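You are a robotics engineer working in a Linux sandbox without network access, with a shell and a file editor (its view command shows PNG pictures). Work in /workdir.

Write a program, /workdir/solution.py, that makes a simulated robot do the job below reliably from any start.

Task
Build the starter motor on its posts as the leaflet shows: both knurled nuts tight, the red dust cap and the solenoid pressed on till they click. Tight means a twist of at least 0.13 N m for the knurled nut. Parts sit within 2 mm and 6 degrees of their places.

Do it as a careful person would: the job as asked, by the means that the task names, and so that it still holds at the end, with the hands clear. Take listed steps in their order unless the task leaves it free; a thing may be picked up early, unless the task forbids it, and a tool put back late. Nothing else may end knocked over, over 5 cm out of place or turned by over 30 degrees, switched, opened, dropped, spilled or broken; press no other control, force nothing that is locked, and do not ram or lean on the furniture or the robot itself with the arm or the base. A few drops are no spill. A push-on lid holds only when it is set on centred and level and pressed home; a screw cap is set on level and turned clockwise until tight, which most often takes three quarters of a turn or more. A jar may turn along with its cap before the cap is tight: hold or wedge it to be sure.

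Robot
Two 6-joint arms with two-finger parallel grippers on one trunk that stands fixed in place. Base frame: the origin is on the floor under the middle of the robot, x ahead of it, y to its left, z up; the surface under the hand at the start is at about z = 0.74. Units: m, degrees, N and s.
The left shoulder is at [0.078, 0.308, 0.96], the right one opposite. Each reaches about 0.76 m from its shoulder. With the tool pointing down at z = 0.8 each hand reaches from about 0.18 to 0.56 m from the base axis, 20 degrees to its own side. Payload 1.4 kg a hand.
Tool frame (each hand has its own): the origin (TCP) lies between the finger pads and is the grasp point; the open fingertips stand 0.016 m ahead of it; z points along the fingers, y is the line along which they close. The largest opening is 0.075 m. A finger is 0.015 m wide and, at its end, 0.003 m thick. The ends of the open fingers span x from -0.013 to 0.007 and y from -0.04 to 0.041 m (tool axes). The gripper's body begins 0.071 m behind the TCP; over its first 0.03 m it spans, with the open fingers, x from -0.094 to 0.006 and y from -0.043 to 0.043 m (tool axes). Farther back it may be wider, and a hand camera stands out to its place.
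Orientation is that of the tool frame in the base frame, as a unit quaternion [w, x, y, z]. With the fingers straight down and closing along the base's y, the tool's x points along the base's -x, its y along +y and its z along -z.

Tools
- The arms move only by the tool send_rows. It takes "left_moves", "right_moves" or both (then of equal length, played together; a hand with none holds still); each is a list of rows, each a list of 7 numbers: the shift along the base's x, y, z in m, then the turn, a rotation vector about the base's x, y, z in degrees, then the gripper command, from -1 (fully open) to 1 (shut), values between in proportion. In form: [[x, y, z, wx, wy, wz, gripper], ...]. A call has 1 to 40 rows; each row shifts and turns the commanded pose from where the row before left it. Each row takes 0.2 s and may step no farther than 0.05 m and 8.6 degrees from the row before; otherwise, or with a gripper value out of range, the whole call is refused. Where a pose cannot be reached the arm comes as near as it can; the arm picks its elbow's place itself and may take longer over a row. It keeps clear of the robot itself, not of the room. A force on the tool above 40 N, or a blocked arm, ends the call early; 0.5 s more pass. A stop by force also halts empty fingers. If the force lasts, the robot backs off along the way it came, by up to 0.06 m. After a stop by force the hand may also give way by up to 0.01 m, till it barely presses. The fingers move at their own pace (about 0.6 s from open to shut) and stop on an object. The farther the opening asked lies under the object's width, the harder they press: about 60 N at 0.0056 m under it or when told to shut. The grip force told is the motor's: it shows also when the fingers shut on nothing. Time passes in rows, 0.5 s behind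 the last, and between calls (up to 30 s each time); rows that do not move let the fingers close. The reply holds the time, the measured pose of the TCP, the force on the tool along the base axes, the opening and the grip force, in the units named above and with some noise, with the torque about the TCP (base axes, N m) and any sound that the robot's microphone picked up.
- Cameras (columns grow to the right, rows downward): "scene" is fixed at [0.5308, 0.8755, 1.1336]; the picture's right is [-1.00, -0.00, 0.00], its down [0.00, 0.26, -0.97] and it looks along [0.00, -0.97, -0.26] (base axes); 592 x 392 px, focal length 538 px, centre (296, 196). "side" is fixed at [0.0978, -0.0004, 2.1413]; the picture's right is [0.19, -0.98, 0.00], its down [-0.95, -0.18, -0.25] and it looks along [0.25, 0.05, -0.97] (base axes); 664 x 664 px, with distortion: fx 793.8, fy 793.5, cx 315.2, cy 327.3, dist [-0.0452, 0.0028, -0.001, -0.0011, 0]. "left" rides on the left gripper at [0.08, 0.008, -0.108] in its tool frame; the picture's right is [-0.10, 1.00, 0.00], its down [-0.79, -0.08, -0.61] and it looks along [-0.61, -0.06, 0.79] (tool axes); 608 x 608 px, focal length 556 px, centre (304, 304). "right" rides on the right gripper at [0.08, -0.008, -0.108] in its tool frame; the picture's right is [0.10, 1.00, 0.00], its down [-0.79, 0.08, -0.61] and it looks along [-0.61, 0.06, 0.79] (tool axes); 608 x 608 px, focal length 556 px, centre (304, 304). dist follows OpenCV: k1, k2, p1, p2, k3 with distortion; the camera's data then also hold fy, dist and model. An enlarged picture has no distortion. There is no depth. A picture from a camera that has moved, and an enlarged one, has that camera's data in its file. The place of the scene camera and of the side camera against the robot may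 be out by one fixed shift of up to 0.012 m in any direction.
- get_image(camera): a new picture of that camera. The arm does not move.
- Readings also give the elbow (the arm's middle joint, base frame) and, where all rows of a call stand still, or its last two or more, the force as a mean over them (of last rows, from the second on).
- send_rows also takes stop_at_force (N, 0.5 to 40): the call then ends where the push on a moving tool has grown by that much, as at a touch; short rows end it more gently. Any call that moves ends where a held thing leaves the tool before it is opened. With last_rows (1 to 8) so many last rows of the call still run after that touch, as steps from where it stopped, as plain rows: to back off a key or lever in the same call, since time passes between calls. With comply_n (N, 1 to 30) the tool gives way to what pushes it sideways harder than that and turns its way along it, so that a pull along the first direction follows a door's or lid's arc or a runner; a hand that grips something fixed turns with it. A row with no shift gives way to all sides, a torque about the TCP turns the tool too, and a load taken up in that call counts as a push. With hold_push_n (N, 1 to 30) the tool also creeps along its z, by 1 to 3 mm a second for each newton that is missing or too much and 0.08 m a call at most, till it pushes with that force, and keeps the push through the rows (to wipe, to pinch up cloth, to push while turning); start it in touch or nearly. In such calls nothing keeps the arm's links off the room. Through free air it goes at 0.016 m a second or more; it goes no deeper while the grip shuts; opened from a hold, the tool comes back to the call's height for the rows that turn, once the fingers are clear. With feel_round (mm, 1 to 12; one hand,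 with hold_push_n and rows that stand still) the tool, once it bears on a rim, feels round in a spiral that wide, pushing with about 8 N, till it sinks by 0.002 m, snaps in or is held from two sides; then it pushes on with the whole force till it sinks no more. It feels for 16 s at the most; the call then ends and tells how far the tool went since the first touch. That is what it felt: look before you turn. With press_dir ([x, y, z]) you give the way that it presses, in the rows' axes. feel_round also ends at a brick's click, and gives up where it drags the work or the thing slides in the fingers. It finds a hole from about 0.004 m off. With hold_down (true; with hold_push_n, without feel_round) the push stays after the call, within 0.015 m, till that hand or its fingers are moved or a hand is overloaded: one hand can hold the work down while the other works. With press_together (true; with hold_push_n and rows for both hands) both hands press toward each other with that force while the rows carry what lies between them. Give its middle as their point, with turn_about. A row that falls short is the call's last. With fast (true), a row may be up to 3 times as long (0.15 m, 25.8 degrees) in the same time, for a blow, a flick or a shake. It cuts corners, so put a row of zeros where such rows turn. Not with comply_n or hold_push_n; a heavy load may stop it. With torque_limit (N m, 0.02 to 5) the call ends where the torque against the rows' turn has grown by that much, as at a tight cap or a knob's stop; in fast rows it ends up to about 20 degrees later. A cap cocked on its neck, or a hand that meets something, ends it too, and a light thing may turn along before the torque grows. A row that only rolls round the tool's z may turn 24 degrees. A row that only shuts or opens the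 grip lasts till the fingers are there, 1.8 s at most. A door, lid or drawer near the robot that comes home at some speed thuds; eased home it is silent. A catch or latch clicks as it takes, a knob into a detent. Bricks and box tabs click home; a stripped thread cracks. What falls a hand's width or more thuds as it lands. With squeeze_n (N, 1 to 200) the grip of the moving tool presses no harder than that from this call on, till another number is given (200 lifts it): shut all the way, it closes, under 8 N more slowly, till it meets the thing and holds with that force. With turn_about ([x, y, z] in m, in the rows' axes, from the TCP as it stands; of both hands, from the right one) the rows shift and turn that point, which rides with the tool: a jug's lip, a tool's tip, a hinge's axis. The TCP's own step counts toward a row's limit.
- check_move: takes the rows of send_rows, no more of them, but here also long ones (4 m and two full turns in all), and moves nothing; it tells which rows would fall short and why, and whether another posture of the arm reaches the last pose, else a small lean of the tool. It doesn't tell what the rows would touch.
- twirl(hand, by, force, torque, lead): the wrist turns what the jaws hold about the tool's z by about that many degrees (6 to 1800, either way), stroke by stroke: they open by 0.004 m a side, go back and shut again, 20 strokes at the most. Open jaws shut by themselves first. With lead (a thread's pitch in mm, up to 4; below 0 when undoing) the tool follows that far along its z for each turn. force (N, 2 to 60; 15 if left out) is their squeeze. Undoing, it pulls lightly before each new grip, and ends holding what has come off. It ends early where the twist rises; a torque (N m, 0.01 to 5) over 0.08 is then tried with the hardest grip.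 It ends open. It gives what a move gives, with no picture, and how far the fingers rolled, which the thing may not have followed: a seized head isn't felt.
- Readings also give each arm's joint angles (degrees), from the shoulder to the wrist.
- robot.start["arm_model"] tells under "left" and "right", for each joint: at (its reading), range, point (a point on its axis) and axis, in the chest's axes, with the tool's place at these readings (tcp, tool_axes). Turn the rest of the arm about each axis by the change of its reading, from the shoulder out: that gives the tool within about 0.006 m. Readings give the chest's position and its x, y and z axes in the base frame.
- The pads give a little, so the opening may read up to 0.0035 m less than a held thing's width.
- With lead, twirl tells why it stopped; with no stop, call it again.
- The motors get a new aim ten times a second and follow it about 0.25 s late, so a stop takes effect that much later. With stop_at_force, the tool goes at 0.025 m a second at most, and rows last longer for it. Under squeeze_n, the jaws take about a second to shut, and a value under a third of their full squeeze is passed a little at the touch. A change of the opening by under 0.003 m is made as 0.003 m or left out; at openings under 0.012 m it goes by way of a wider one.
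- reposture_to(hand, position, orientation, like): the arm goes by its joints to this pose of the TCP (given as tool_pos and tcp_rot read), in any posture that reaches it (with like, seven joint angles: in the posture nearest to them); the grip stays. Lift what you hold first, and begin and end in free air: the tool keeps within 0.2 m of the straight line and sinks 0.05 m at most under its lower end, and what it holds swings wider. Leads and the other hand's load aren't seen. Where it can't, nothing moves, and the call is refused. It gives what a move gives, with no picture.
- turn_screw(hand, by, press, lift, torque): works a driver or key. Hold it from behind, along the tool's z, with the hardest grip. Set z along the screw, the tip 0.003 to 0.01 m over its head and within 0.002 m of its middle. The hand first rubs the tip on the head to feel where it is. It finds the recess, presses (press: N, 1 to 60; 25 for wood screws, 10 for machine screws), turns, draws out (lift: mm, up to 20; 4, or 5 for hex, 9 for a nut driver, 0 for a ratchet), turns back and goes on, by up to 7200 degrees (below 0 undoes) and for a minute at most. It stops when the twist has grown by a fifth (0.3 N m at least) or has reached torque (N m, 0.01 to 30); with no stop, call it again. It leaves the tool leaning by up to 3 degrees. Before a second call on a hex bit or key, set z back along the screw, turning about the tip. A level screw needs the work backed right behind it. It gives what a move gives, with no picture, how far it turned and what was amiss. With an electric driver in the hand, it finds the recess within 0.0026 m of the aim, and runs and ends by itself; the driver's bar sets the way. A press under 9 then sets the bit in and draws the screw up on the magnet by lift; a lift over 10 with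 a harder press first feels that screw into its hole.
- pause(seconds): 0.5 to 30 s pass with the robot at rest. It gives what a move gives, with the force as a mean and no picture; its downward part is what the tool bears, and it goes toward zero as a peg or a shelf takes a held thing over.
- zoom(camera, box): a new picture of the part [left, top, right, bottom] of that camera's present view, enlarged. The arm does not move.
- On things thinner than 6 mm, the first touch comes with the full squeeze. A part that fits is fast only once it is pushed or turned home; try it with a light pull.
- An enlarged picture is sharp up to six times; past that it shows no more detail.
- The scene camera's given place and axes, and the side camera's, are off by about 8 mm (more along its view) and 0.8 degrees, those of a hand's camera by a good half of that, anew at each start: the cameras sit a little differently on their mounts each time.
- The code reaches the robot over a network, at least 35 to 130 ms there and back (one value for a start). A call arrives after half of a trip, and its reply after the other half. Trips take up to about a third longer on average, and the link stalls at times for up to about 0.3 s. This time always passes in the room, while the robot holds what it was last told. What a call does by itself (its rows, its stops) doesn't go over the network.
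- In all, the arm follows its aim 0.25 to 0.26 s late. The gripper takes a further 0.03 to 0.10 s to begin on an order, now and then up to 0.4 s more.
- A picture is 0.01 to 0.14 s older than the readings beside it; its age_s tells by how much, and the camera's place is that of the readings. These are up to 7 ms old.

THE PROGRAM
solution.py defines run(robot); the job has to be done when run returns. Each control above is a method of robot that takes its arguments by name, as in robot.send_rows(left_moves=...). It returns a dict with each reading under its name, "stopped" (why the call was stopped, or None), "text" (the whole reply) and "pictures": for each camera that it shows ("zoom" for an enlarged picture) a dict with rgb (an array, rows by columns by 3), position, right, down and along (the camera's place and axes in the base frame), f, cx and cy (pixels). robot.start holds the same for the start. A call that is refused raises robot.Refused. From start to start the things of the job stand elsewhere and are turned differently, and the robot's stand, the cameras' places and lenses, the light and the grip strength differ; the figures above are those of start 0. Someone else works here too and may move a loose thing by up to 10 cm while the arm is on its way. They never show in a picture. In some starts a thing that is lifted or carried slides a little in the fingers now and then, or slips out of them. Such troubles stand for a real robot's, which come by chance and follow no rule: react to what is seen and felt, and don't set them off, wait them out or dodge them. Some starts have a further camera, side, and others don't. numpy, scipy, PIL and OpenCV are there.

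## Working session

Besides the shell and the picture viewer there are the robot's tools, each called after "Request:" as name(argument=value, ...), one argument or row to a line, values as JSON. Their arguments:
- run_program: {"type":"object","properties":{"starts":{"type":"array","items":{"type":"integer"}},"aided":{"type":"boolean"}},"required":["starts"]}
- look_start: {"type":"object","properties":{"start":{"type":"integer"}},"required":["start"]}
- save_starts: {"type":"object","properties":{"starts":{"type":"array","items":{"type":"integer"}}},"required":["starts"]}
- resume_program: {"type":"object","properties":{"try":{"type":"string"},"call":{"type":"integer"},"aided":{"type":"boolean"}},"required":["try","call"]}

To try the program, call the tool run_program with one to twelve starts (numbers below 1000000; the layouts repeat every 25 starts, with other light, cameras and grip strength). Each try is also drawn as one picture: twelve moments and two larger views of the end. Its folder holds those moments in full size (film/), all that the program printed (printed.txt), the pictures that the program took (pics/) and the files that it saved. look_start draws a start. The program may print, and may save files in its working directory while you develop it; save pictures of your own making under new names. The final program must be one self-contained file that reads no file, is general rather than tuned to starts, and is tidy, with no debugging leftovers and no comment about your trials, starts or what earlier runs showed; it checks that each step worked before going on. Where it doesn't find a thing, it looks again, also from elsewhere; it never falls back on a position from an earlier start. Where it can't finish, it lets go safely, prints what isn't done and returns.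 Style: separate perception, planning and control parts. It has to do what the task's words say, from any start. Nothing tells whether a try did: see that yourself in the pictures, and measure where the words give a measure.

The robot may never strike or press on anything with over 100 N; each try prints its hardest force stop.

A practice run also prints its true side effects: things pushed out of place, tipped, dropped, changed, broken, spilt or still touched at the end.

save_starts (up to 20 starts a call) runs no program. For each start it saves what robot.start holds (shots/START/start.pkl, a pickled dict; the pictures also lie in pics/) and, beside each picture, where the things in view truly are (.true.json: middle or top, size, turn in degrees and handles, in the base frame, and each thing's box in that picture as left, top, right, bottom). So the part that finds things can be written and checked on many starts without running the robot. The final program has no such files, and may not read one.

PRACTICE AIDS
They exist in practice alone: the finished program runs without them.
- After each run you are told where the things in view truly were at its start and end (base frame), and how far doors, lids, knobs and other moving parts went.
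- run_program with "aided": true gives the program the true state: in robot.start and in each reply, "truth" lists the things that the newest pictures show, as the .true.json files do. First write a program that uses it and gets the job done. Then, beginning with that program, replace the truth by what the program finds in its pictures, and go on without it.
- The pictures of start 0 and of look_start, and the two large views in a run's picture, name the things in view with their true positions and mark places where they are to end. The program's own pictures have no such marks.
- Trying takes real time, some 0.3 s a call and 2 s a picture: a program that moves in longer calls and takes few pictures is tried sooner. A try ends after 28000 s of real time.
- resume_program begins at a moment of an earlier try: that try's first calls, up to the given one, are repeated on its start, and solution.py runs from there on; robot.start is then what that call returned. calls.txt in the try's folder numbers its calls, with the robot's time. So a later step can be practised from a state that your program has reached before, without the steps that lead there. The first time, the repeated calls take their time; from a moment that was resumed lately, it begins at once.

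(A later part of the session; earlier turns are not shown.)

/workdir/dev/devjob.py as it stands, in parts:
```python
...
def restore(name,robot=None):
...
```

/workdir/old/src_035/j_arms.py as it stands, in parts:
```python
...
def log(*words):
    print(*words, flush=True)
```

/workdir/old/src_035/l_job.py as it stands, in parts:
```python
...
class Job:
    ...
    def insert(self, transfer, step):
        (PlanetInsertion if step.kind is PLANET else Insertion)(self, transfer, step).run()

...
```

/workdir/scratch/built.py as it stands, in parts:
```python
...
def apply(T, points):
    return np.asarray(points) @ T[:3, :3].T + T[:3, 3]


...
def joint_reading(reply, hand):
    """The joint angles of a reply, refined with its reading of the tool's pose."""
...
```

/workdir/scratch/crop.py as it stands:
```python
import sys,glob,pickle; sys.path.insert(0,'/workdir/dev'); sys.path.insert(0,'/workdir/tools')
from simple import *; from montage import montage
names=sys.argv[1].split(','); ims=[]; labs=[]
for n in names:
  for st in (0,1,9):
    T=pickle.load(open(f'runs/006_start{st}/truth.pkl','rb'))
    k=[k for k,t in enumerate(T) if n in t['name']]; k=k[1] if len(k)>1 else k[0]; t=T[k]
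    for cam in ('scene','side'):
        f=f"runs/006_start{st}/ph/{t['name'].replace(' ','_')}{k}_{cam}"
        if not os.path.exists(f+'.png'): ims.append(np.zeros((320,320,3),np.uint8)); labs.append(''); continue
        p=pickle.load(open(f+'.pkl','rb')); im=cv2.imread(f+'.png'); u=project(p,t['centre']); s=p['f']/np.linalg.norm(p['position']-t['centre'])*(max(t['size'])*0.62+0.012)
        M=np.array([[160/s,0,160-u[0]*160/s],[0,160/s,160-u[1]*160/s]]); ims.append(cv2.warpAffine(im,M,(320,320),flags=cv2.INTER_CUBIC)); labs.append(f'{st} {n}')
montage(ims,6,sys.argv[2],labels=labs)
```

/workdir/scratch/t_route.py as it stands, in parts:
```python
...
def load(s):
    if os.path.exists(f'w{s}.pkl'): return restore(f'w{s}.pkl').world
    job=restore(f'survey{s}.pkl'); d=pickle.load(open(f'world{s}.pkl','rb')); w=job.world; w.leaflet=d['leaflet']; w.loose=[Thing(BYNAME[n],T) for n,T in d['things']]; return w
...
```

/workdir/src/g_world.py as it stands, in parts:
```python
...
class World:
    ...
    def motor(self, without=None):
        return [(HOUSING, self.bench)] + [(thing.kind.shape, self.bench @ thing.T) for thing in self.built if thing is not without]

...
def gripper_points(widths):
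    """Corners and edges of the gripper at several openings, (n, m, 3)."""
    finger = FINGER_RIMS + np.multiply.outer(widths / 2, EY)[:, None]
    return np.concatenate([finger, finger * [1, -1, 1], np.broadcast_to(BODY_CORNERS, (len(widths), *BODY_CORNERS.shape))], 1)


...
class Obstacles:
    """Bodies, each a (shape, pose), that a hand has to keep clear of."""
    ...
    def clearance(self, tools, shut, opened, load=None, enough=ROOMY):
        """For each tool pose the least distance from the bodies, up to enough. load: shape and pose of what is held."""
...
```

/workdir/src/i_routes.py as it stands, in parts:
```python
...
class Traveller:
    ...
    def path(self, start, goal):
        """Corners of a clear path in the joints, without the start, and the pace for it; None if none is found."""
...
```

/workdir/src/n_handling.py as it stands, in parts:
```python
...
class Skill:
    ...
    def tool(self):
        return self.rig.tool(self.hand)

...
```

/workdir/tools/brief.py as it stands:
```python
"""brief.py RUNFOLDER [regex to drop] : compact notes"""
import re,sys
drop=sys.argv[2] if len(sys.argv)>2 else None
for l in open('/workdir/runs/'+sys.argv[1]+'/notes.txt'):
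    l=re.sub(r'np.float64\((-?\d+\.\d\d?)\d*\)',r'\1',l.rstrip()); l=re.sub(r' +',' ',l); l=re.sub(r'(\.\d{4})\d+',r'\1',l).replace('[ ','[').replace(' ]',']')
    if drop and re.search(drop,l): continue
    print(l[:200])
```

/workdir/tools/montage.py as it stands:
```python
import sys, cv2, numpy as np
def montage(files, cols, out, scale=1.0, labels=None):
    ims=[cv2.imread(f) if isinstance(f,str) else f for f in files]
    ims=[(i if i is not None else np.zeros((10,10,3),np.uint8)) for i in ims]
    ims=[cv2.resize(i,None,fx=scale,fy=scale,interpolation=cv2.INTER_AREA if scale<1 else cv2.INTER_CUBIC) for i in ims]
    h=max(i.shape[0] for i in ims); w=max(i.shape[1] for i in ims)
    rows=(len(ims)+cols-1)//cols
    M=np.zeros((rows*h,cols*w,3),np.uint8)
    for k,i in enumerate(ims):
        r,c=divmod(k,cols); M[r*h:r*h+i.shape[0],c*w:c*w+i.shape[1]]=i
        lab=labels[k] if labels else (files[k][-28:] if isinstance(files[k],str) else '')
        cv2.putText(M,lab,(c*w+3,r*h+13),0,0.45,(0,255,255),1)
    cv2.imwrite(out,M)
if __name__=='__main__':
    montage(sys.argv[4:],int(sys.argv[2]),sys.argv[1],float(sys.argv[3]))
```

```bash
cd /workdir && cat src/g_world.py
```

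```text
from b_kinematics import *
from d_parts import *

ROOMY = 14 * MM
TABLE_ENDS = -0.635, 0.65
LOOSELY_SEATED = (PINION, FORK, CARRIER, PLANET, ARMATURE, PLUNGER, SPRING)
MOUNT = Shape([box(20, 130, -420, 420, 780, 838, "black")]
              + [Tube(65, 838, 1010, "black", at=(60, k * 300)) for k in (-1, 1)])


class Thing:
    """A part, where it was last seen."""

    def __init__(self, kind, T, score=1.0):
        self.kind, self.T, self.score = kind, T, score

    @property
    def body(self):
        return self.kind.shape, self.T

    @property
    def middle(self):
        return apply(self.T, self.kind.shape.middle)


class World:
    """What is known of the work place, in the base frame."""

    def __init__(self, bench):
        self.bench = bench
        self.loose, self.built, self.leaflet, self.unseen, self.failed_tools, self.doubted = [], [], None, [], [], []
        self._shape = [], HOUSING

    @property
    def fixtures(self):
        return [(HOLDERS, self.bench)] + [(LEAFLET, self.leaflet)] * (self.leaflet is not None) + self.unseen

    @property
    def board(self):
        return apply(self.bench, BOARD_MIDDLE)[:2]

    @property
    def board_top(self):
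        return self.bench[2, 3] + BOARD_MIDDLE[2]

    def on_board(self, points, beyond=0.0):
        return (np.abs((points[..., :2] - self.board) @ self.bench[:2, :2]) < BOARD_HALF + beyond).all(-1)

    def ground(self, points, beyond=0.0):
        return self.board_top - BOARD_THICKNESS * ~self.on_board(points, beyond)

    def on_motor(self, point):
        x, y, z = apply(inv(self.bench), point) / MM
        return abs(x) < 65 and -85 < y < 35 and z > 25

    def doubt(self, thing):
        """Forgets a loose part. It takes a clear sight to find it in the same place again."""
        self.loose.remove(thing)
        self.doubted.append(thing)

    def is_doubted(self, thing):
        return any(some.kind is thing.kind and np.linalg.norm(some.middle - thing.middle) < 20 * MM for some in self.doubted)

    def slide_board(self, bench):
        """Moves the board, with all that stands on it, so that the bench comes to a new pose."""
        change = bench @ inv(self.bench)
        for thing in self.loose:
            if self.on_board(thing.middle):
                thing.T = change @ thing.T
        self.bench = bench

    def motor(self, without=None):
        return [(HOUSING, self.bench)] + [(thing.kind.shape, self.bench @ thing.T) for thing in self.built if thing is not without]

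    def built_part(self, kind):
        return next(thing for thing in self.built if thing.kind is kind)

    def count_built(self, kind):
        return sum(thing.kind is kind for thing in self.built)

    def move_built(self, thing, T):
        """Gives a part of the motor a new pose in the bench frame. The carrier takes its planets along."""
        for rider in self.built:
            if thing.kind is CARRIER and rider.kind is PLANET:
                rider.T = T @ inv(thing.T) @ rider.T
        thing.T = T

    def drift(self, step, height):
        """How far the base of a step has taken the step's axis sideways, at a height (mm)."""
        if step.base is None:
            return np.zeros(3)
        ideal = seat_pose(next(s for s in STEPS if s.kind is step.base))
        point = np.r_[step.seat[:2], height] * MM
        return self.bench[:3, :3] @ (apply(self.built_part(step.base).T @ inv(ideal), point) - point) * [1, 1, 0]

    def seat(self, step):
        return shifted(self.bench @ seat_pose(step), self.drift(step, step.seat[2]) * step.gates[-1].on_base)

    def motor_shape(self, without=None):
        """The housing and what is built on it, less the parts that sit loosely, as one shape in the bench frame."""
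        firm = [thing for thing in self.built if thing.kind not in LOOSELY_SEATED and thing is not without]
        key = [thing.T.tobytes() for thing in firm]
        if self._shape[0] != key:
            solids = [solid.placed(upright(thing.T, thing.kind.shape.middle)) for thing in firm for solid in thing.kind.shape.solids]
            self._shape = key, Shape(HOUSING.solids + solids, slot=SLOT)
        return self._shape[1]

    def bodies(self, without=None):
        return self.motor(without) + [thing.body for thing in self.loose if thing is not without] + self.fixtures


def box_distance(*sides):
    outside = np.sqrt(sum(np.maximum(side, 0) ** 2 for side in sides))
    return outside + np.minimum(functools.reduce(np.maximum, sides), 0)


def gripper_distance(points, shut, opened):
    """Distance of points (tool frame) from the gripper, with all that its fingers sweep between two openings."""
    x, y, z = points[..., 0] / MM, np.abs(points[..., 1]) / MM, points[..., 2] / MM
    front, back, thick = (np.interp(z, FINGER_SECTIONS[::-1, 0], FINGER_SECTIONS[::-1, k]) for k in (1, 2, 3))
    finger = box_distance(np.maximum(x - front, 0.75 * (back - x)),
                          np.maximum(shut / MM / 2 - y, y - opened / MM / 2 - thick), np.abs(z + 27.5) - 43.5)
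    body = box_distance(np.abs(x + 44) - 51, y - 46, np.abs(z + 82.5) - 17.5)
    motor = box_distance(np.hypot(x + 44, y) - 31, np.abs(z + 150) - 55)
    camera = np.minimum(box_distance(np.hypot(x - 87, z + 122) - 17, y - 22),
                        box_distance(np.abs(x - 30) - 50, y - 12, np.abs(z + 125) - 7))
    sway = 0.028 * np.clip(5 - z, 0, 150)
    return (np.minimum(np.minimum(finger, body), np.minimum(motor, camera)) - sway) * MM


def finger_rims():
    """Points along the edges of the end of a finger, its pad at y = 0."""
    z = np.array([16, 13.5, 11, 8, 5.5, 1, -4, -9, -14.5, -25, -36, -51.5, -71])
    front, back, thick = (np.interp(z, FINGER_SECTIONS[::-1, 0], FINGER_SECTIONS[::-1, k]) for k in (1, 2, 3))
    return np.vstack([np.c_[x, y, z] for x in (front, back) for y in (0 * z, thick)] + [[0, 0, 16], [0, 2.7, 16]]) * MM


FINGER_RIMS = finger_rims()
BODY_CORNERS = np.array([(x, k * y, z) for k in (-1, 0, 1) for x, y, z in (
    (7, 46, -65), (-95, 46, -65), (-95, 46, -100), (89, 22, -105), (104, 22, -120), (85, 22, -139), (-44, 31, -200),
    (-75, 0, -200), (-13, 0, -200))]) * MM


def gripper_points(widths):
    """Corners and edges of the gripper at several openings, (n, m, 3)."""
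    finger = FINGER_RIMS + np.multiply.outer(widths / 2, EY)[:, None]
    return np.concatenate([finger, finger * [1, -1, 1], np.broadcast_to(BODY_CORNERS, (len(widths), *BODY_CORNERS.shape))], 1)


def transformed(poses, points):
    return points @ poses[:, :3, :3].transpose(0, 2, 1) + poses[:, None, :3, 3]


def localized(poses, points):
    return (points - poses[:, None, :3, 3]) @ poses[:, :3, :3]


# The robot keeps these balls (x, y, z, radius in the tool frame) away from its trunk and its other arm.
HAND_BALLS = np.array([(x, k * y, z, r) for k in (-1, 1) for x, y, z, r in (
    (-62, 43, -73, 55), (-7, 37, -62, 51), (3, 27, 16, 36), (95, 10, -130, 27), (-45, 0, -150, 48))]) * MM
WRIST_BALL = np.array([-44, 0, -235, 62]) * MM


def wall_gap(world, tools):
    """How far a hand and its wrist stay within the ends of the table, where a wall or shelves may stand."""
    balls = np.vstack([HAND_BALLS, WRIST_BALL])
    along = transformed(inv(world.bench) @ tools, balls[:, :3])[..., 1]
    return (np.minimum(along - TABLE_ENDS[0], TABLE_ENDS[1] - along) - balls[:, 3]).min(1)


def ground_clearance(world, tools, opened):
    """How far a hand stays from the table, the board and the walls."""
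    opened, room = np.broadcast_to(opened, len(tools)), np.zeros(len(tools))
    for rows in np.array_split(np.arange(len(tools)), len(tools) // 500 + 1):
        points = transformed(tools[rows], gripper_points(opened[rows]))
        room[rows] = np.minimum((points[..., 2] - world.ground(points, 4 * MM)).min(1), wall_gap(world, tools[rows]))
    return room


class Obstacles:
    """Bodies, each a (shape, pose), that a hand has to keep clear of."""

    def __init__(self, bodies):
        self.bodies = bodies
        self.middles = np.array([apply(T, shape.middle) for shape, T in bodies])
        self.sizes = np.array([shape.radius for shape, _ in bodies])
        self.points = np.vstack([apply(T, shape.patches()[0]) for shape, T in bodies])
        self.radii = np.concatenate([shape.patches()[1] for shape, _ in bodies])
        self.owners = np.repeat(np.arange(len(bodies)), [len(shape.patches()[1]) for shape, _ in bodies])

    def clearance(self, tools, shut, opened, load=None, enough=ROOMY):
        """For each tool pose the least distance from the bodies, up to enough. load: shape and pose of what is held."""
        shut, opened = (np.broadcast_to(w, len(tools)) for w in (shut, opened))
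        if len(tools) > 150:
            return np.concatenate([self.clearance(tools[k:k + 150], shut[k:k + 150], opened[k:k + 150], load, enough)
                                   for k in range(0, len(tools), 150)])

        def distance(points, rows=slice(None)):
            local = localized(tools[rows], points)
            d = gripper_distance(local, shut[rows, None], opened[rows, None])
            return d if load is None else np.minimum(d, load[0].hull_distance(apply(inv(load[1]), local)))

        near = np.flatnonzero((distance(self.middles) < self.sizes + enough).any(0)[self.owners])
        rough = distance(self.points[near, 0])
        least = rough.min(1, initial=enough)
        rows, columns = np.nonzero((rough - self.radii[near] < least[:, None]) & (least[:, None] > -MM))
        fine = distance(self.points[near[columns]], rows).min(1)
        np.minimum.at(least, rows, fine)
        close = (fine < 4 * MM) & (least[rows] > -MM)
        rows, owners = rows[close], self.owners[near[columns[close]]]
        for owner in set(owners.tolist()):
            (shape, T), some = self.bodies[owner], np.unique(rows[owners == owner])
            rims = transformed(inv(T) @ tools[some], gripper_points(opened[some]))
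            least[some] = np.minimum(least[some], shape.distance(rims.reshape(-1, 3)).reshape(len(some), -1).min(1))
        return least


def trunk_gap(hand, tools):
    x, y, z = transformed(inv(ARM_STANDS[hand]) @ tools, HAND_BALLS[:, :3]).T
    return (box_distance(x - 0.139, np.abs(y) - 0.42, z - 0.87).T - HAND_BALLS[:, 3]).min(1)


def arm_balls(hand, q):
    """Centres and radii of balls that cover an arm."""
    tool, joints, _ = arm_chain(hand, q)
    links = np.vstack([np.linspace(joints[1], joints[2], 4), np.linspace(joints[2], joints[3], 5)[1:], joints[4]])
    return np.vstack([links, apply(tool, HAND_BALLS[:, :3])]), np.r_[np.full(len(links), 0.062), HAND_BALLS[:, 3]]


def ball_gap(a, b):
    return (np.linalg.norm(a[0][:, None] - b[0], axis=2) - a[1][:, None] - b[1]).min()
```

```bash
cd /workdir && python3 - <<'E'
import sys,pickle,numpy as np
sys.path.insert(0,'/workdir/src')
L=pickle.load(open('/workdir/runs/041_start47/log.pkl','rb'))
for e in L:
    if e['n'] in (82,83,84,87,91,92,94,95,96,97,98,99,100) and e['call']=='send_rows':
        print(e['n'],{k:([round(r[6],3) for r in v][:4] if 'moves' in k else v) for k,v in e['kw'].items()},e['reply']['t'],e['reply']['right_width'],e['reply']['right_grasp_force'],e['reply'].get('heard'))
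for e in L:
    if e['n']==83: print(e['reply']['text'])
E
```

```text
82 {'right_moves': [1.0, 1.0]} 173.0 0.0213 35.6 None
83 {'right_moves': [0.2, 0.2]} 174.0 0.0213 0.0 None
84 {'right_moves': [0.2, 0.2, 0.2]} 175.2 0.0213 0.1 None
87 {'right_moves': [0.2, 0.2, 0.2, 0.2]} 179.8 0.0216 0.0 thud, thud, thud, thud
91 {'right_moves': [-1.0]} 191.6 0.0216 0.1 None
92 {'right_moves': [-1.0, -1.0, -1.0, -1.0]} 196.1 0.0219 0.2 None
94 {'right_moves': [-1.0, -1.0, -1.0, -1.0]} 198.3 0.0219 0.1 None
95 {'right_moves': [-1.0, -1.0, -1.0, -1.0]} 202.6 0.0219 0.0 None
96 {'left_moves': [-1.0, -1.0, -1.0, -1.0]} 205.6 0.0219 0.0 None
98 {'left_moves': [-1.0, -1.0, -1.0, -1.0]} 207.7 0.0219 0.1 None
100 {'left_moves': [-1.0, -1.0, -1.0, -1.0]} 210.0 0.0219 0.0 None
t: 174.0
left_tool_pos: [0.3857, 0.2182, 0.9477]
left_tcp_rot: [0.267, 0.703, 0.659, -0.018]
left_wrist_force: [2.3, -0.5, 0.9]
left_torque: [-0.01, 0.04, -0.01]
left_width: 0.075
left_grasp_force: 0.0
left_joint angles: [11.8, -6.0, 0.0, 120.9, 39.9, 71.0, -77.6]
left_elbow: [0.053, 0.3021, 1.2231]
right_tool_pos: [0.4265, 0.1042, 0.8313]
right_tcp_rot: [-0.335, 0.625, -0.618, -0.339]
right_wrist_force: [-1.0, -1.6, 2.6]
right_torque: [0.0, 0.1, -0.11]
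right_width: 0.0213
right_grasp_force: 0.0
right_joint angles: [38.1, 44.4, 0.0, 92.0, 0.5, 48.2, -35.4]
right_elbow: [0.2209, -0.174, 1.1491]
right joints allow a turn about the tool's z of: [160.0, -80.0]
chest position: [0.0001, 0.0, 0.96]
chest axes: [[1.0, 0.0, 0.0], [0.0, 1.0, 0.0], [0.0, 0.0, 1.0]]
```

```bash
cd /workdir && ls runs/041_start47/film runs/041_start47/pics | head -70 | tr '\n' ' '; python3 - <<'E'
import sys,pickle,numpy as np
for p in('src','dev','tools'): sys.path.insert(0,'/workdir/'+p)
import os; os.chdir('/workdir/scratch')
from devjob import *
job=restore('/workdir/runs/041_start47/n/067.pkl')
L=pickle.load(open('/workdir/runs/041_start47/log.pkl','rb'))
w=job.world; arm=job.rig.arms['right']
print('load T',arm.load.T[:3,3]*1000, arm.load.T[:3,2])
obs=Obstacles(w.motor())
for e in L:
    if e['n'] in(79,82,83):
        arm.q=joint_reading(e['reply'],'right'); T=job.rig.tool('right'); Tb=inv(w.bench)@T
        print(e['n'],Tb[:3,3]*1000,'z',Tb[:3,2],'x',Tb[:3,0],[round(float(obs.clearance(T[None],0.0213,o)[0])*1000,1) for o in(0.0213,0.025,0.030,0.04)])
        print(apply(Tb,gripper_points(np.array([0.0213]))[0])[[0,4,8,13,17,21,26,30,34]]*1000)
E
```

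```text
runs/041_start47/film: 00_0s.png 01_30s.png 02_70s.png 03_130s.png 04_192s.png 05_240s.png 06_343s.png 07_426s.png 08_606s.png 09_750s.png 10_978s.png 11_1044s.png  runs/041_start47/pics: 000_left.json 000_left.png 000_right.json 000_right.png 000_scene.json 000_scene.png 000_side.json 000_side.png 003_left.json 003_left.png 006_left.json 006_left.png 008_left.json 008_left.png 012_right.json 012_right.png 015_right.json 015_right.png 017_right.json 017_right.png 020_right.json 020_right.png 023_left.json 023_left.png 026_left.json 026_left.png 028_left.json 028_left.png 031_left.json 031_left.png 033_left.json 033_left.png 036_left.json 036_left.png 040_right.json 040_right.png 042_right.json 042_right.png 046_left.json 046_left.png 048_left.json 048_left.png 051_left.json 051_left.png 053_left.json 053_left.png 056_zoom.json 056_zoom.png 058_zoom.json 058_zoom.png 061_zoom.json 061_zoom.png 064_zoom.json 064_zoom.png 068_zoom.json load T [38.62  0.59 30.14] [-0.83 -0.01 -0.56]
79 [ 0.91 -3.37 75.39] z [ 0.01  0.83 -0.56] x [ 0.   -0.56 -0.83] [2.8, 1.2, -0.3, -1.6]
[[ -9.63   6.9   61.9 ]
 [ -9.68  -1.92  67.6 ]
 [ -9.78 -19.51  77.29]
 [-12.33   6.9   61.88]
 [-14.03  -1.91  67.57]
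 [-16.33 -19.5   77.25]
 [ -9.68  12.96  70.89]
 [ -9.78   9.54  84.6 ]
 [ -9.96   0.79 107.39]]
82 [ 0.92 -2.96 74.48] z [ 0.01  0.83 -0.56] x [ 0.   -0.56 -0.83] [2.2, 0.5, -0.9, -1.4]
[[ -9.63   7.33  61.01]
 [ -9.68  -1.49  66.71]
 [ -9.78 -19.09  76.38]
 [-12.33   7.34  61.  ]
 [-14.03  -1.48  66.69]
 [-16.33 -19.07  76.35]
 [ -9.66  13.39  70.02]
 [ -9.73   9.95  83.72]
 [ -9.87   1.17 106.5 ]]
83 [ 1.11 -3.54 74.01] z [ 0.    0.83 -0.56] x [ 0.   -0.56 -0.83] [1.7, 0.1, -1.1, -1.8]
[[ -9.5    6.67  60.53]
 [ -9.52  -2.13  66.26]
 [ -9.55 -19.69  76.01]
 [-12.2    6.67  60.52]
 [-13.87  -2.13  66.25]
 [-16.1  -19.68  76.  ]
 [ -9.52  12.76  69.5 ]
 [ -9.55   9.39  83.22]
 [ -9.61   0.72 106.04]]
```

```bash
cd /workdir && diff src_040/h_grasps.py src/h_grasps.py | grep -n -i "least\|margin"; python3 tools/brief.py 041_start42 | sed -n '/STEP s4/,$p' | grep -v candidate | cut -c1-170 | head -120
```

```text
15:> def least_contact(kind, hold):
19:> def grips_at(kind, hold, aims, least):
20:>     """The grips for those of some aims at a hold that give a least length (mm) of contact."""
24:>     good = length >= least
34:>     return Grips(kind, [grip for hold in kind.holds for grip in grips_at(kind, hold, usual_aims(kind, hold), least_contact(kind, hold))])
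51:>         self.least, self.margins = (0.7 * MM, (2.0, 4.0)) if self.tight else (2.5 * MM, (5.0, 9.0))
59:<         least = 0.7 * MM if self.step else 2.5 * MM
60:<         margins = (2.0, 4.0) if self.step else (5.0, 9.0)
62:>         least, margins = self.least, self.margins
67:>         aims, least = random_aims(hold, seed), least_contact(kind, hold) * (0.6 if site.tight and kind.grams < 12 else 1)
68:>         tools, opening = site.T @ aimed_tools(hold, aims), (hold.width + 2 * site.margins[0]) * MM
74:>         rows = rows[pad_contact(hold, aims[rows])[0] >= least][:1500]
80:>             rows = rows[site.others.clearance(tools[rows], hold.width * MM, opening, enough=3 * MM) > site.least]
81:>             fitting += grips_at(kind, hold, aims[rows[:25]], least) if len(rows) else []
STEP s4 call 157 t 283 real 609 in calls 308 cpu 80 MB 345
107 283.1 == kind planet gear hand left cost 4.3 tilt -25.0 lift 0.01 direct True
108 293.9 locate score [0.86] n [224] moved [0.67 0.67 0.2 0.06 0.5 19.77] paint 0.77
109 293.9 TROUBLE trouble the planet gear lies otherwise than was planned for
110 295.1 == kind planet gear hand left cost 4.2 tilt -25.0 lift 0.01 direct True
111 302.5 locate score [0.83] n [222] moved [-0.62 -1. 0.17 0.1 -0.68 -0.16] paint 0.63
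112 306.4 touch before -1.3534 error -1.4367 strain [0.1 0.54 -0.2 0.08 -0.01 0.35]
113 314.4 at grip miss [0.33 -0.93 1.31 -0.35 -0.47 0.49]
114 316.3 shut width 0.0144 miss [0.02 -1.03 1.74 -0.25 -0.28 0.41]
115 327.0 load score [0.67 0.72] n [159 80] anchors [0.8 0.76] moved [-0.26 1.13 -0.73 -1.4 1.73 14.08]
116 327.0 TROUBLE trouble the planet gear lies too deep in the hand
117 330.6 == kind planet gear hand left cost 1.1 tilt -25.0 lift 0.0 direct False
118 349.8 set over 0.5504 strain [-0.03 0.49 0.3 -0.77 0. -0.24]
119 351.9 == kind planet gear hand left cost 4.5 tilt -30.0 lift 0.01 direct True
120 355.5 locate score [0.83] n [223] moved [-0.26 0.38 0.27 0.47 0.36 -0.74] paint 0.84
121 359.4 touch before -0.8071 error -1.1234 strain [0.1 0.46 0.05 -0.72 -0.31 0.08]
122 367.0 at grip miss [0.26 0.01 -0.19 0.96 -0.11 -0.34]
123 368.9 shut width 0.0137 miss [-0.21 0.32 -0.34 0.96 -0.1 -0.35]
124 385.8 load score [0.76 0.76] n [160 198] anchors [0.77 0.78] moved [0.49 -2.9 -0.84 0.3 -0.91 6.63]
125 385.8 miss miss [1.18 3.67 -4.52 -0.25 0.95 -0.29] foot [-0.25 -3.9 81.02]
126 389.6 load score [0.82 0.71] n [161 200] anchors [0.78 0.77] moved [0.03 -0.05 0.07 -0.02 -0.27 -0.28]
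127 389.6 miss miss [0.54 -0.21 0.79 -0.34 0.17 -1.01] foot [0.4 -0.01 75.71]
128 391.3 swing foot [0.59 0.14 74.27] strain [-0.1 0.47 -0.12 0.29 -0.13 -0.18]
129 392.3 load score [0.81 0.73] n [162 199] anchors [0.79 0.78] moved [0.02 -0. 0.04 0.03 -0.21 -0.13]
130 392.3 miss miss [0.56 -1.09 0.57 -0.66 0.05 -1.28] foot [0.38 0.87 75.93]
131 396.2 load score [0.82 0.72] n [161 197] anchors [0.78 0.78] moved [-0.01 -0.01 0.02 -0.01 -0.09 -0.]
132 396.2 miss miss [-0.43 -0.04 -0.19 -0.24 -0.05 -1.76] foot [1.36 -0.19 76.69]
133 398.1 swing foot [-0.88 -0.38 71.64] strain [-0.03 -0.24 0.17 -0.11 0.08 -0.09]
134 398.1 load score [0.79 0.74] n [151 198] anchors [0.77 0.79] moved [-0.06 0.02 -0.02 0.2 0.25 0.17]
135 398.1 miss miss [2.13 -0.08 0.78 -0.48 -1.42 -1.87] foot [-1.16 -0.15 71.72]
136 401.1 load score [0.79 0.75] n [153 195] anchors [0.78 0.77] moved [-0.02 0.01 -0.14 -0.03 0.18 0.01]
137 401.1 miss miss [-0.12 -0.22 0.54 -0.58 -0.57 -1.47] foot [1.08 -0.01 71.96]
138 402.9 swing foot [0.25 -0.24 68.33] strain [-0.09 0.24 0.23 0.23 0.04 -0.05]
139 403.9 swing foot [0.26 -0.65 68.26] strain [-0.07 0.33 0.22 0.32 0.26 -0.05]
140 404.8 swing foot [0.34 -0.6 68.18] strain [-0.02 0.5 0.19 0.42 0.26 0.04]
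141 404.8 load score [0.74 0.74] n [156 187] anchors [0.78 0.77] moved [-0.09 -0.02 0.32 -0.54 0.71 -0.06]
142 404.8 caught? foot [0.29 -0.67 69.39] tilt 1.6568 last 67.8301
143 410.0 after score [0.89 0.8] n [183 145] moved [-0.25 -0.78 0.14 0.65 -0.35 19.24] anchors [0.77 0.79] paint 0.79
STEP s5 call 241 t 410 real 864 in calls 505 cpu 104 MB 345
144 410.0 == kind planet gear hand left cost 4.7 tilt -30.0 lift 0.01 direct True
145 425.9 locate score [0.85] n [173] moved [-0.09 -0.02 0.12 2.35 2.66 21.33] paint 0.16
146 425.9 TROUBLE trouble the planet gear is not where it was
150 441.3 found missing [] doubtful []
151 441.3 found missing [] doubtful []
152 441.3 found missing [] doubtful []
FOUND planet gear 0.89 [410 -133 757] t0
153 441.3 == kind planet gear hand left cost 4.6 tilt -30.0 lift 0.01 direct True
154 451.4 locate score [0.83] n [225] moved [1.09 -0.77 0.15 -0. 0.27 18.49] paint 0.78
155 451.4 TROUBLE trouble the planet gear lies otherwise than was planned for
156 452.7 == kind planet gear hand left cost 5.2 tilt -20.0 lift 0.01 direct True
157 457.2 locate score [0.84] n [223] moved [-0.81 -0.76 0.22 -0.23 0.07 23.83] paint 0.62
158 457.2 TROUBLE trouble the planet gear lies otherwise than was planned for
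159 458.5 == kind planet gear hand left cost 5.4 tilt -30.0 lift 0.01 direct True
160 467.6 locate score [0.84] n [164] moved [-0.68 0.25 0.09 2.99 3.43 23.99] paint 0.09
161 467.6 TROUBLE trouble the planet gear is not where it was
165 482.6 found missing [] doubtful []
166 482.6 found missing [] doubtful []
167 482.6 found missing [] doubtful []
FOUND planet gear 0.90 [410 -133 757] t0
168 482.6 == kind planet gear hand left cost 6.0 tilt -30.0 lift 0.01 direct True
169 495.5 locate score [0.85] n [163] moved [1.29 0.49 0.12 2.32 2.71 -2.39] paint 0.19
170 495.5 TROUBLE trouble the planet gear is not where it was
173 511.4 found missing [] doubtful []
174 511.4 found missing [] doubtful []
175 511.4 found missing [] doubtful []
FOUND planet gear 0.90 [410 -133 757] t0
176 511.4 == kind planet gear hand left cost 6.0 tilt -30.0 lift 0.01 direct True
177 523.3 locate score [0.85] n [177] moved [1.6 -0.7 0.11 0.67 -3.61 18.32] paint 0.74
178 523.3 TROUBLE trouble the planet gear lies otherwise than was planned for
179 524.7 == kind planet gear hand left cost 6.7 tilt -20.0 lift 0.01 direct True
180 529.4 locate score [0.9] n [214] moved [-0.87 -0.84 0.25 -2.36 3.29 23.8] paint 0.8
181 529.4 TROUBLE trouble the planet gear lies otherwise than was planned for
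182 530.6 == kind planet gear hand left cost 6.8 tilt -30.0 lift 0.01 direct True
183 541.0 locate score [0.85] n [174] moved [-0.92 0.64 0.08 2.48 3.17 23.97] paint 0.3
184 541.0 TROUBLE trouble the planet gear lies otherwise than was planned for
185 542.4 == kind planet gear hand left cost 7.7 tilt -30.0 lift 0.01 direct True
186 548.0 locate score [0.84] n [164] moved [1.2 0.94 0.1 2.43 1.85 0.23] paint 0.12
187 548.0 TROUBLE trouble the planet gear is not where it was
191 563.6 found missing [] doubtful []
192 563.6 found missing [] doubtful []
193 563.6 found missing [] doubtful []
FOUND planet gear 0.89 [409 -133 757] t0
194 563.6 == kind planet gear hand left cost 8.0 tilt -30.0 lift 0.01 direct True
195 576.5 locate score [0.84] n [173] moved [1.39 -1.14 0.15 0.72 -3.61 -2.02] paint 0.73
196 580.3 touch before 1.8327 error -0.8240 strain [0.09 0.7 -0.52 0.54 -0. -0.05]
197 581.3 touch before -0.8240 error -0.8810 strain [0.05 0.6 0.07 -0.08 0.07 0.02]
198 589.8 at grip miss [-1.12 1.63 -2.37 -0.26 0.43 -0.14]
199 592.1 shut width 0.0 miss [-0.16 1.8 -3.2 0.02 0.01 -0.11]
200 594.5 TROUBLE trouble the grip has missed the planet gear
GAVE UP the planet gear could not be put in its place ['fit the planet gear']
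STEP end call 325 t 601 real 1120 in calls 655 cpu 150 MB 345
```

```bash
cd /workdir && cat src/k_sight.py src/ee_colours.py
```

```text
from j_arms import *


def other(hand):
    return HANDS[1 - HANDS.index(hand)]


def is_seated(kind, T, seat):
    x, y, z, *_ = motion_between(seat, T, seat[:3, 3]) / MM
    if kind in (FRAME, BRUSH_PLATE) and abs(wrap(yaw_of(T[:3, 0]) - yaw_of(seat[:3, 0]), kind.period)) > 5.5:
        return False
    return math.hypot(x, y) < 2.3 and z < 1.7 and angle_between(T[:3, 2], EZ) < 4.5


def fit_part(kind, start, views, prior, occluders, slack, pivot=None, expected=None, most=600):
    """Fits a part that is seen from near by. However they are turned, a planet is fitted tooth for tooth, and the
    field frame by its label."""
    pivot, expected = kind.shape.middle if pivot is None else pivot, start if expected is None else expected

    def refit(shape, T, motion):
        return fit_pose(shape, T @ motion, views, prior, occluders, 1.0, apply(inv(motion), pivot), expected @ motion, most)

    fit = fit_pose(kind.shape, start, views, prior, occluders, slack, pivot, expected, most)
    if kind is PLANET:
        motions = spins(np.arange(3) * TOOTH_PITCH / 3)
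        return max((refit(TOOTHED_PLANET, T, motion) for T in (fit.T, start) for motion in motions), key=lambda fit: fit.score)
    if kind is FRAME and fit.score > 0.4:
        by, flip, _ = label_turn(fit, views, occluders)
        if by or flip:
            return refit(kind.shape, fit.T, pose(turn(EZ, by)) @ (end_for_end(kind) if flip else np.eye(4)))
    return fit


class Sight:
    """Takes pictures with the hands' cameras and measures in them."""

    def __init__(self, robot, rig, calibration, world):
        self.robot, self.rig, self.calibration, self.world = robot, rig, calibration, world
        self.lenses, self.balances = {hand: view_of(robot.start["pictures"][hand]) for hand in HANDS}, {}

    def would_show(self, hand, tool, width, thing):
        """The share of a loose part that a hand's camera would see from a pose."""
        lens = self.lenses[hand]
        view = View(lens.rgb, lens.f, lens.centre, tool @ self.calibration.mount(hand))
        points = apply(thing.T, thing.kind.shape.skin[::len(thing.kind.shape.skin) // 60 + 1])
        occluders = self.world.bodies(without=thing) + gripper_bodies(tool, width)
        return (view.shows(view.project(points), 25) & ~hidden(view.eye, points, occluders)).mean()

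    def picture(self, hand, around=None, radius=0.0):
        """A view from a hand's camera, enlarged to a radius round a point where that gains much."""
        camera = self.calibration.camera(self.rig.arms[hand].posture)
        lens, picture = self.lenses[hand], None
        if around is not None:
            whole = View(lens.rgb, lens.f, lens.centre, camera)
            half = max(radius / whole.pixel_size(around), lens.size.min() / 8)
            if half < 0.36 * lens.size.min():
                middle = np.clip(whole.project(around), half, lens.size - half)
                picture = self.robot.zoom(camera=hand, box=np.r_[middle - half, middle + half].tolist())["pictures"]["zoom"]
        if picture is None:
            picture = self.robot.get_image(camera=hand)["pictures"][hand]
        view = view_of(picture, self.calibration.camera(self.rig.arms[hand].posture))
        view.posture, view.balance = self.rig.arms[hand].posture, self.balances.get(hand)
        view.doubt_point = view.eye + view.camera[:3, 2] * 0.15 if around is None else around
        view.doubt = self.calibration.doubt(view.posture, view.doubt_point)
        view.hands = self.hands(hand)
        return view

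    def hands(self, hand):
        """The hands as far as they can hide things from the camera of one of them."""
        return [body for side in (hand, other(hand)) for body in self.rig.bodies(side)[:3]] + [(CAMERA_BODY, self.rig.tool(other(hand)))]

    def loads(self):
        return [body for hand in HANDS for body in self.rig.bodies(hand)[3:]]

    def learn_fingers(self, hand, view):
        camera = self.calibration.mount(hand)
        fit = fit_fingers(View(view.rgb, view.f, view.centre, camera), self.rig.arms[hand].width,
                          1 + 2.5 * self.calibration.mount_spread(hand))
        return fit.score > 0.7 and self.calibration.learn_mount(hand, camera, fit)

    def search_housing(self, view):
        """Finds the housing in a view though it may be far from where it is expected."""
        bench, starts = self.calibration.bench(), []
        middle = apply(bench, HOUSING.middle)
        reach = min(6 + 3 * math.sqrt(self.calibration.doubt(view.posture, middle).diagonal()[:3].max()) / MM, 80)
        for roll, scale in itertools.product((-5, -2.5, 0, 2.5, 5), (0.9, 0.95, 1, 1.05, 1.1)) if reach > 15 else [(0, 1)]:
            T = shifted(turned_about(bench, turn(middle - view.eye, roll), middle), (middle - view.eye) * (scale - 1))
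            merit, shift = slide_search(HOUSING, T, view, reach, grain=1.5, most=200)
            starts.append((merit, swung(T, view, shift, apply(T, HOUSING.middle))))
        starts.sort(key=lambda start: -start[0])
        fit = max((fit_pose(HOUSING, T, [view], stiffness(30, 6), slack=5) for _, T in starts[:3]), key=lambda fit: fit.score)
        return fit_pose(HOUSING, fit.T, [view], stiffness(30, 6), slack=1, most=1200)

    def learn_housing(self, view):
        """Calibrates with a view of the bare housing. Tells whether it showed the housing well."""
        self.place(view, sure=True)
        if len(seen_edges(HOUSING, self.calibration.bench(), view)[0]) < 250:
            return False
        fit = self.search_housing(view)
        note("housing", hand=view.posture.hand, fit=fit, moved=motion_between(self.calibration.bench(), fit.T, fit.point))
        return fit.score > 0.55 and fit.count > 250 and self.calibration.learn_bench(view, fit)

    def learn_board(self, view):
        """Calibrates with the edges of the board that a view shows: first those of its colour, then all."""
        self.place(view, sure=True)
        bench = self.calibration.bench()
        occluders = [(HOUSING, bench)]
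        points = seen_edges(BOARD_TOP, bench, view, occluders)[0]
        if len(points) < 25:
            return False
        blue = cv2.resize(paint_map(view, "board") // 2 + 60, tuple(view.size.tolist()))
        coloured = View(np.dstack([blue] * 3), view.f, view.centre, view.camera)
        coloured.hands = view.hands
        fit = fit_pose(BOARD_TOP, bench, [coloured], stiffness(10, 1.5), occluders, 9, points.mean(0), finest=2)
        fit = fit_pose(BOARD_TOP, fit.T, [view], stiffness(30, 6), occluders, 1.5, points.mean(0))
        note("board", hand=view.posture.hand, fit=fit, moved=motion_between(bench, fit.T, fit.point))
        return fit.score > 0.6 and self.calibration.learn_bench(view, fit)

    def place(self, view, sure=False):
        """Gives a view, taken with the hand open, the pose that the calibration now makes of its posture."""
        view.camera = self.calibration.camera(view.posture)
        view.doubt_point = view.eye + view.camera[:3, 2] * 0.3
        view.doubt = np.zeros((6, 6)) if sure else self.calibration.doubt(view.posture, view.doubt_point)
        view.hands = gripper_bodies(self.calibration.tool(view.posture), FULL_OPENING) + view.hands[3:]

    def anchor(self, view, without=None):
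        """Corrects a view's pose, and with it its hand's, by where it shows the motor. Tells whether it could."""
        world, shape, arm = self.world, self.world.motor_shape(without), self.rig.arms[view.posture.hand]
        doubt, view.doubt = view.doubt, np.zeros((6, 6))
        pivot = apply(inv(world.bench), view.doubt_point)
        occluders = self.loads() + [thing.body for thing in world.loose] + world.fixtures
        occluders += [(thing.kind.shape, world.bench @ thing.T) for thing in world.built
                      if thing.kind in LOOSELY_SEATED or thing is without]
        expected = inv(arm.fix) @ world.bench
        _, shift = slide_search(shape, expected, view, 5, occluders, grain=0.5, most=400)
        start = swung(expected, view, shift, view.doubt_point)
        fit = fit_pose(shape, start, [view], np.linalg.inv(4 * doubt), occluders, 1.5, pivot, world.bench, most=1200)
        view.anchored = fit.score > 0.52 and fit.count > 80
        view.doubt = fit.covariance(view.doubt_point) if view.anchored else doubt
        if view.anchored:
            arm.fix = world.bench @ inv(fit.T)
        view.camera, view.hands = arm.fix @ view.camera, self.hands(view.posture.hand)
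        view.anchor_score = fit.score
        return view.anchored

    def follow_motor(self, view):
        """Looks for the motor farther afield, in case the board has slid. Tells whether it was found."""
        world, shape, starts = self.world, self.world.motor_shape(), []
        for yaw in range(-12, 13, 3):
            T = world.bench @ pose(turn(EZ, yaw))
            merit, shift = slide_search(shape, T, view, 45, self.loads(), grain=1.0, most=300)
            starts.append((merit, slid(T, view, shift, view.doubt_point, level=True)))
        starts.sort(key=lambda start: -start[0])
        fit = max((fit_pose(shape, T, [view], stiffness((10, 10, 0.1), (0.05, 0.05, 4)), self.loads(), 4) for _, T in starts[:3]),
                  key=lambda fit: fit.score)
        note("motor", [view], [(shape, fit.seen_at)], fit=fit, moved=motion_between(world.bench, fit.T, world.bench[:3, 3]))
        found = fit.score > max(0.5, view.anchor_score + 0.15) and fit.count > 150
        if found:
            world.slide_board(pose(turn(EZ, yaw_of(fit.T[:3, 0])), [*fit.T[:2, 3], world.bench[2, 3]]))
        return found

    def motor_views(self, hands, point, without=None):
        """Views of a point of the motor, placed by the motor itself, less a part whose place is in doubt."""
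        views = [self.picture(hand, point, 0.07) for hand in hands]
        if not any([self.anchor(view, without) for view in views]) and any(self.follow_motor(view) for view in views[::-1]):
            for view in views:
                self.anchor(view, without)
        return views

    def measure_load(self, hand, views, steady):
        """Measures how a part lies in the hand. Unless it has been steady since the last look, it may have slid far."""
        load, tool = self.rig.arms[hand].load, self.rig.tool(hand)
        kind, expected, pads = load.kind, tool @ load.T, apply(tool, EZ * 10 * MM)
        occluders = self.world.motor()
        prior = stiffness((2, 0.7, 2), (1.5, 4, 2.5), tool[:3, :3])

        def fit(start):
            return fit_part(kind, start, views, prior, occluders, 2.0, apply(inv(start), pads), most=900)

        def merit(found):
            return found.score - 0.004 * angle_between(found.T[:3, 2], expected[:3, 2]) - 4 * gap(found.T, expected)[0]

        best = fit(expected)
        if not steady and kind in (CARRIER, BRUSH_PLATE):
            turned = max(map(fit, best.T @ spins(wrap(np.arange(12, kind.period, 12), kind.period))), key=lambda found: found.score)
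            best, expected = (turned, turned.T) if turned.score > best.score + 0.03 else (best, expected)
        if not steady or best.score < load.score - 0.1:
            shifts = np.array([(x, 0, z) for x in range(-12, 13, 2) for z in range(-10, 19, 2)]) @ tool[:3, :3].T * MM
            poses = poses_near(expected, pads, shifts, [turn(tool[:3, 1], a) for a in range(-24, 25, 4)])
            for start in likeliest_poses(kind.shape, poses, views, occluders, 1.2):
                if gap(start, best.T)[0] > 2 * MM or angle_between(start[:3, 2], best.T[:3, 2]) > 3:
                    best = max(best, fit(start), key=lambda found: merit(found) + 0.03 * (found is best))
        return best

    def measure_seated(self, kind, seat, views):
        """Measures a part that should be on its seat but may have stuck above it, have tipped or have turned."""
        occluders = self.loads() + self.world.motor()
        middle = apply(seat, kind.shape.middle)

        def fit(start):
            return fit_part(kind, start, views, stiffness((1, 1, 2), (2.5, 2.5, 8)), occluders, 1.5)

        def merit(found):
            return found.score * min(found.count / 60, 1) - 8 * gap(found.T, seat)[0] - 0.003 * angle_between(found.T[:3, 2], EZ)

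        starts = [shifted(seat, EZ * up * MM) for up in (0, 3, 6, 10)]
        starts += [seat @ pose(turn(EZ, a)) for a in range(-45, 61, 15) if a and kind in (CARRIER, BRUSH_PLATE)]
        best = max(map(fit, starts), key=merit)
        if best.score < 0.62 or gap(best.T, seat)[0] > 1.5 * MM:
            shifts = np.array(list(itertools.product(range(-6, 7, 2), range(-6, 7, 2), range(0, 15, 2)))) * MM
            turns = [np.eye(3)] + [turn(heading(a), tilt) for tilt in (7, 14) for a in range(0, 360, 45)]
            poses = poses_near(shifted(seat, EZ * 4 * MM), middle + EZ * 4 * MM, shifts - EZ * 4 * MM, turns)
            best = max(best, *map(fit, likeliest_poses(kind.shape, poses, views, occluders, 1.2)), key=merit)
        return best

    def measure_nut(self, nut, views):
        """Measures how high a nut is on its stud. It may have gone down since it was last seen."""
        T, occluders = self.world.bench @ nut.T, self.world.motor(without=nut)
        return max((fit_pose(NUT.shape, shifted(T, -EZ * down * MM), views, stiffness((0.3, 0.3, 2), 1), occluders, 1.0)
                    for down in (0, 1.5, 3, 4.5, 6)), key=lambda fit: fit.score)

    def measure_built(self, thing, views, turns):
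        """Measures anew a part of the motor that has play, and may have made one of some turns."""
        occluders = self.loads() + self.world.motor(without=thing)
        prior = stiffness(0.3, (0.3, 0.3, 4) if thing.kind is CARRIER else (1.5, 1.5, 4))
        fit = max((fit_pose(thing.kind.shape, start, views, prior, occluders, 1.2, EZ * 10 * MM, most=900)
                   for start in self.world.bench @ thing.T @ spins(turns)), key=lambda fit: fit.score)
        if fit.score > 0.45 and fit.count > 40:
            self.world.move_built(thing, inv(self.world.bench) @ fit.T)

    def measure_thing(self, thing, view, reach):
        """Measures a loose part that may be off by reach (mm), as it lies on the ground."""
        shape = thing.kind.shape
        occluders = self.loads() + self.world.bodies(without=thing)
        _, shift = slide_search(shape, thing.T, view, reach, occluders, grain=0.5, most=300)
        start = swung(thing.T, view, shift, thing.middle)
        prior = stiffness((4, 4, 0.7), (3, 3, 6))
        return fit_part(thing.kind, start, [view], prior, occluders, 2.5, expected=thing.T, most=900)
from e_fitting import *

# For each paint its tint (log red and log blue against green), how far that spreads, and the range of its log
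# brightness, all as a camera shows them once its balance has been set by the board.
PAINTS = {"board": (-0.165, 0.2, 0.04, -0.6, 0.35), "wood": (0.167, -0.2, 0.04, -0.6, 0.4),
          "white": (0.04, 0.02, 0.07, -0.25, 1), "steel": (0.035, 0.05, 0.1, -0.6, 1), "dark": (0.02, 0.07, 0.13, -1.7, 0),
          "black": (0, 0.1, 0.13, -3, -0.9), "brass": (0.15, -0.44, 0.11, -1.1, 1), "gold": (0.27, -0.68, 0.16, -1.2, 1),
          "copper": (0.6, -0.43, 0.17, -1.5, 1), "brown": (0.75, -0.28, 0.13, -1.3, 1), "blue": (-0.46, 0.62, 0.15, -1.6, 1),
          "red": (1.15, 0, 0.25, -1.7, 1)}
SHRINK = 2


def tints(view):
    """Log red and log blue against green, and log brightness, of the shrunk picture."""
    image = cv2.resize(view.rgb, None, fx=1 / SHRINK, fy=1 / SHRINK, interpolation=cv2.INTER_AREA)
    r, g, b = np.log(image.astype(np.float32) + 12).transpose(2, 0, 1)
    return np.dstack([r - g, b - g, (r + g + b) / 3])


def balance_of(views):
    """The colour cast and brightness of a camera, from pictures that show much of the board."""
    pixels = np.vstack([tints(view)[::2, ::2].reshape(-1, 3) for view in views])
    pixels = pixels[pixels[:, 2] > np.percentile(pixels[:, 2], 90) - 0.8]
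    return np.median(pixels[pixels[:, 1] - pixels[:, 0] > 0.22], 0) - np.float32([*PAINTS["board"][:2], 0])


def likeness(colours, paint):
    """How much some tints are like a paint, from 0 to 1."""
    red, blue, spread, darkest, brightest = PAINTS[paint]
    r, b, light = colours.transpose(2, 0, 1)
    return np.exp(-0.5 * (((r - red) ** 2 + (b - blue) ** 2) / spread ** 2 + ((light - light.clip(darkest, brightest)) / 0.15) ** 2))


def paint_map(view, paint):
    """How surely each pixel of the shrunk picture shows a paint rather than the ground or something else."""
    if paint not in view.paint_maps:
        colours = tints(view) - view.balance
        mine, ground = likeness(colours, paint), sum(likeness(colours, name) for name in ("board", "wood") if name != paint)
        view.paint_maps[paint] = (mine / (mine + 3 * ground + 0.08) * 255).astype(np.uint8)
    return view.paint_maps[paint]


def open_map(view, bodies):
    """Which pixels of the shrunk picture are not taken up by some bodies."""
    mask = np.full(tuple(view.size[::-1] // SHRINK), 255, np.uint8)
    for shape, T in [*bodies, *view.hands]:
        for points in shape.hulls():
            points = apply(T, points)
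            points = points[(points - view.eye) @ view.camera[:3, 2] > 0.01]
            if len(points) > 2:
                cv2.fillConvexPoly(mask, cv2.convexHull((view.project(points) / SHRINK).clip(-9000, 9000).astype(np.int32)), 0)
    return cv2.erode(mask, np.ones((3, 3), np.uint8))


def look_up(image, view, points):
    """The values (0 to 1) of a shrunk map at some points; 0 outside the picture."""
    pixels = (view.project(points.reshape(-1, 3)) / SHRINK).clip(-1, view.size // SHRINK).astype(int) + 1
    return np.pad(image, 1)[pixels[:, 1], pixels[:, 0]].reshape(points.shape[:-1]) / 255


def paints_seen(kind, T, views, occluders):
    """For each paint of a part at a pose: how surely the views show it at points where they should.

    Steel walls are left out, since they only mirror the ground."""
    shape, seen = kind.shape, {}
    for view in views:
        eye = apply(inv(T), view.eye)
        depth, solid = shape.cast(eye, shape.bulk())
        met = np.isfinite(depth)
        local = eye + (shape.bulk()[met] - eye) * depth[met, None]
        paints = np.array(shape.paints)[solid[met]]
        if kind is FRAME:
            paints[LABEL.covers(local)] = "white"
        points = apply(T, local)
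        shown = view.shows(view.project(points)) & ~hidden(view.eye, points, [*occluders, *view.hands])
        shown &= (paints != "steel") | (shape.distance(local + T[2, :3] * MM) > 0.4 * MM)
        for paint in set(paints[shown].tolist()):
            seen.setdefault(paint, []).extend(look_up(paint_map(view, paint), view, points[shown & (paints == paint)]))
    return list(seen.values())


def paint_share(kind, T, views, occluders):
    """How much of what the views would show of a part at a pose has that part's paints."""
    return np.mean(sum(paints_seen(kind, T, views, occluders), []) or 0.0)


def least_paint_share(kind, T, views, occluders):
    """The same for that one of its main paints which shows the least."""
    seen = paints_seen(kind, T, views, occluders)
    return min((np.mean(values) for values in seen if len(values) > 0.3 * max(map(len, seen))), default=0.0)


def label_turn(fit, views, occluders):
    """The turn that brings the label of a fitted field frame to where some views show it, whether the frame has to go
    end for end as well, and whether the views leave no doubt of that turn."""
    turns, heights = np.arange(-180, 180, 3), np.arange(19.5, 61) * MM
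    normals = np.array([heading(LABEL.middle + a) for a in turns])
    votes = np.zeros((len(turns), len(heights)))
    for view, T in zip(views, fit.seen_at):
        points = apply(T, normals[:, None] * LABEL.r + np.outer(heights, EZ))
        facing = ((view.eye - points) * (normals @ T[:3, :3].T)[:, None]).sum(2) / np.linalg.norm(view.eye - points, axis=2)
        pixels = view.project(points)
        shown = (facing > 0.15) & view.shows(pixels)
        shown[shown] = ~hidden(view.eye, points[shown], [*occluders, *view.hands])
        columns, rows = pixels.clip(0, view.size - 1).astype(int).transpose(2, 0, 1)
        light = np.log(view.rgb[rows, columns].mean(2) + 12)
        plain = shown & (np.abs(heights - FRAME.height / 2) > 14 * MM)
        light -= (light * plain).sum(1, keepdims=True) / np.maximum(plain.sum(1, keepdims=True), 1)
        votes += np.clip(4 * light - 1, -1, 1) * shown * facing * (plain.sum(1, keepdims=True) > 2)
    band = (heights > LABEL.z0) & (heights < LABEL.z1)
    windows = np.abs(wrap(turns[:, None] - turns)) < LABEL.half
    upright, flipped = (windows @ votes[:, rows].mean(1) - 0.01 * np.abs(turns) for rows in (band, band[::-1]))
    flip = flipped.max() > 1.1 * max(upright.max(), 0) + 0.3
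    merits = flipped if flip else upright
    best = turns[merits.argmax()]
    return best, flip, merits.max() > max(merits[np.abs(wrap(turns - best)) > 10].max() + 0.5, 0.5)
```

```bash
cd /workdir && cat tools/crop.py | head -30; python3 tools/crop.py scratch/v1.png 4 30 041_start42:145 041_start42:160 041_start42:154 041_start42:195
```

```text
"""crop.py out cols size RUN:N[:k] ... : raw crops of noted views round the first shape"""
import sys; sys.path.insert(0,'/workdir/dev')
import os; out=os.path.abspath(sys.argv[1]); os.chdir('/workdir/scratch')
from devjob import *
cols,mm=int(sys.argv[2]),float(sys.argv[3]); ims=[]; S=1400//cols
for a in sys.argv[4:]:
    r,n,*k=a.split(':'); d=pickle.load(open('/workdir/runs/%s/n/%03d.pkl'%(r,int(n)),'rb'))
    for i,v in enumerate(d['views']):
        if k and int(k[0])!=i: continue
        p=d['shapes'][0][i][:3,3]+EZ*.004; u=v.project(p); h=mm*MM/v.pixel_size(p)
        im=cv2.warpAffine(v.rgb,np.array([[S/2/h,0,S/2-u[0]*S/2/h],[0,S/2/h,S/2-u[1]*S/2/h]]),(S,S),flags=cv2.INTER_CUBIC)
        im=(255*(im[:,:,::-1]/255.)**.7).astype(np.uint8).copy(); cv2.putText(im,'%s %s'%(r[-7:],n),(3,14),0,.5,(0,255,255)); ims.append(im)
while len(ims)%cols: ims.append(np.zeros_like(ims[0]))
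cv2.imwrite(out,np.vstack([np.hstack(ims[i:i+cols]) for i in range(0,len(ims),cols)]))
```

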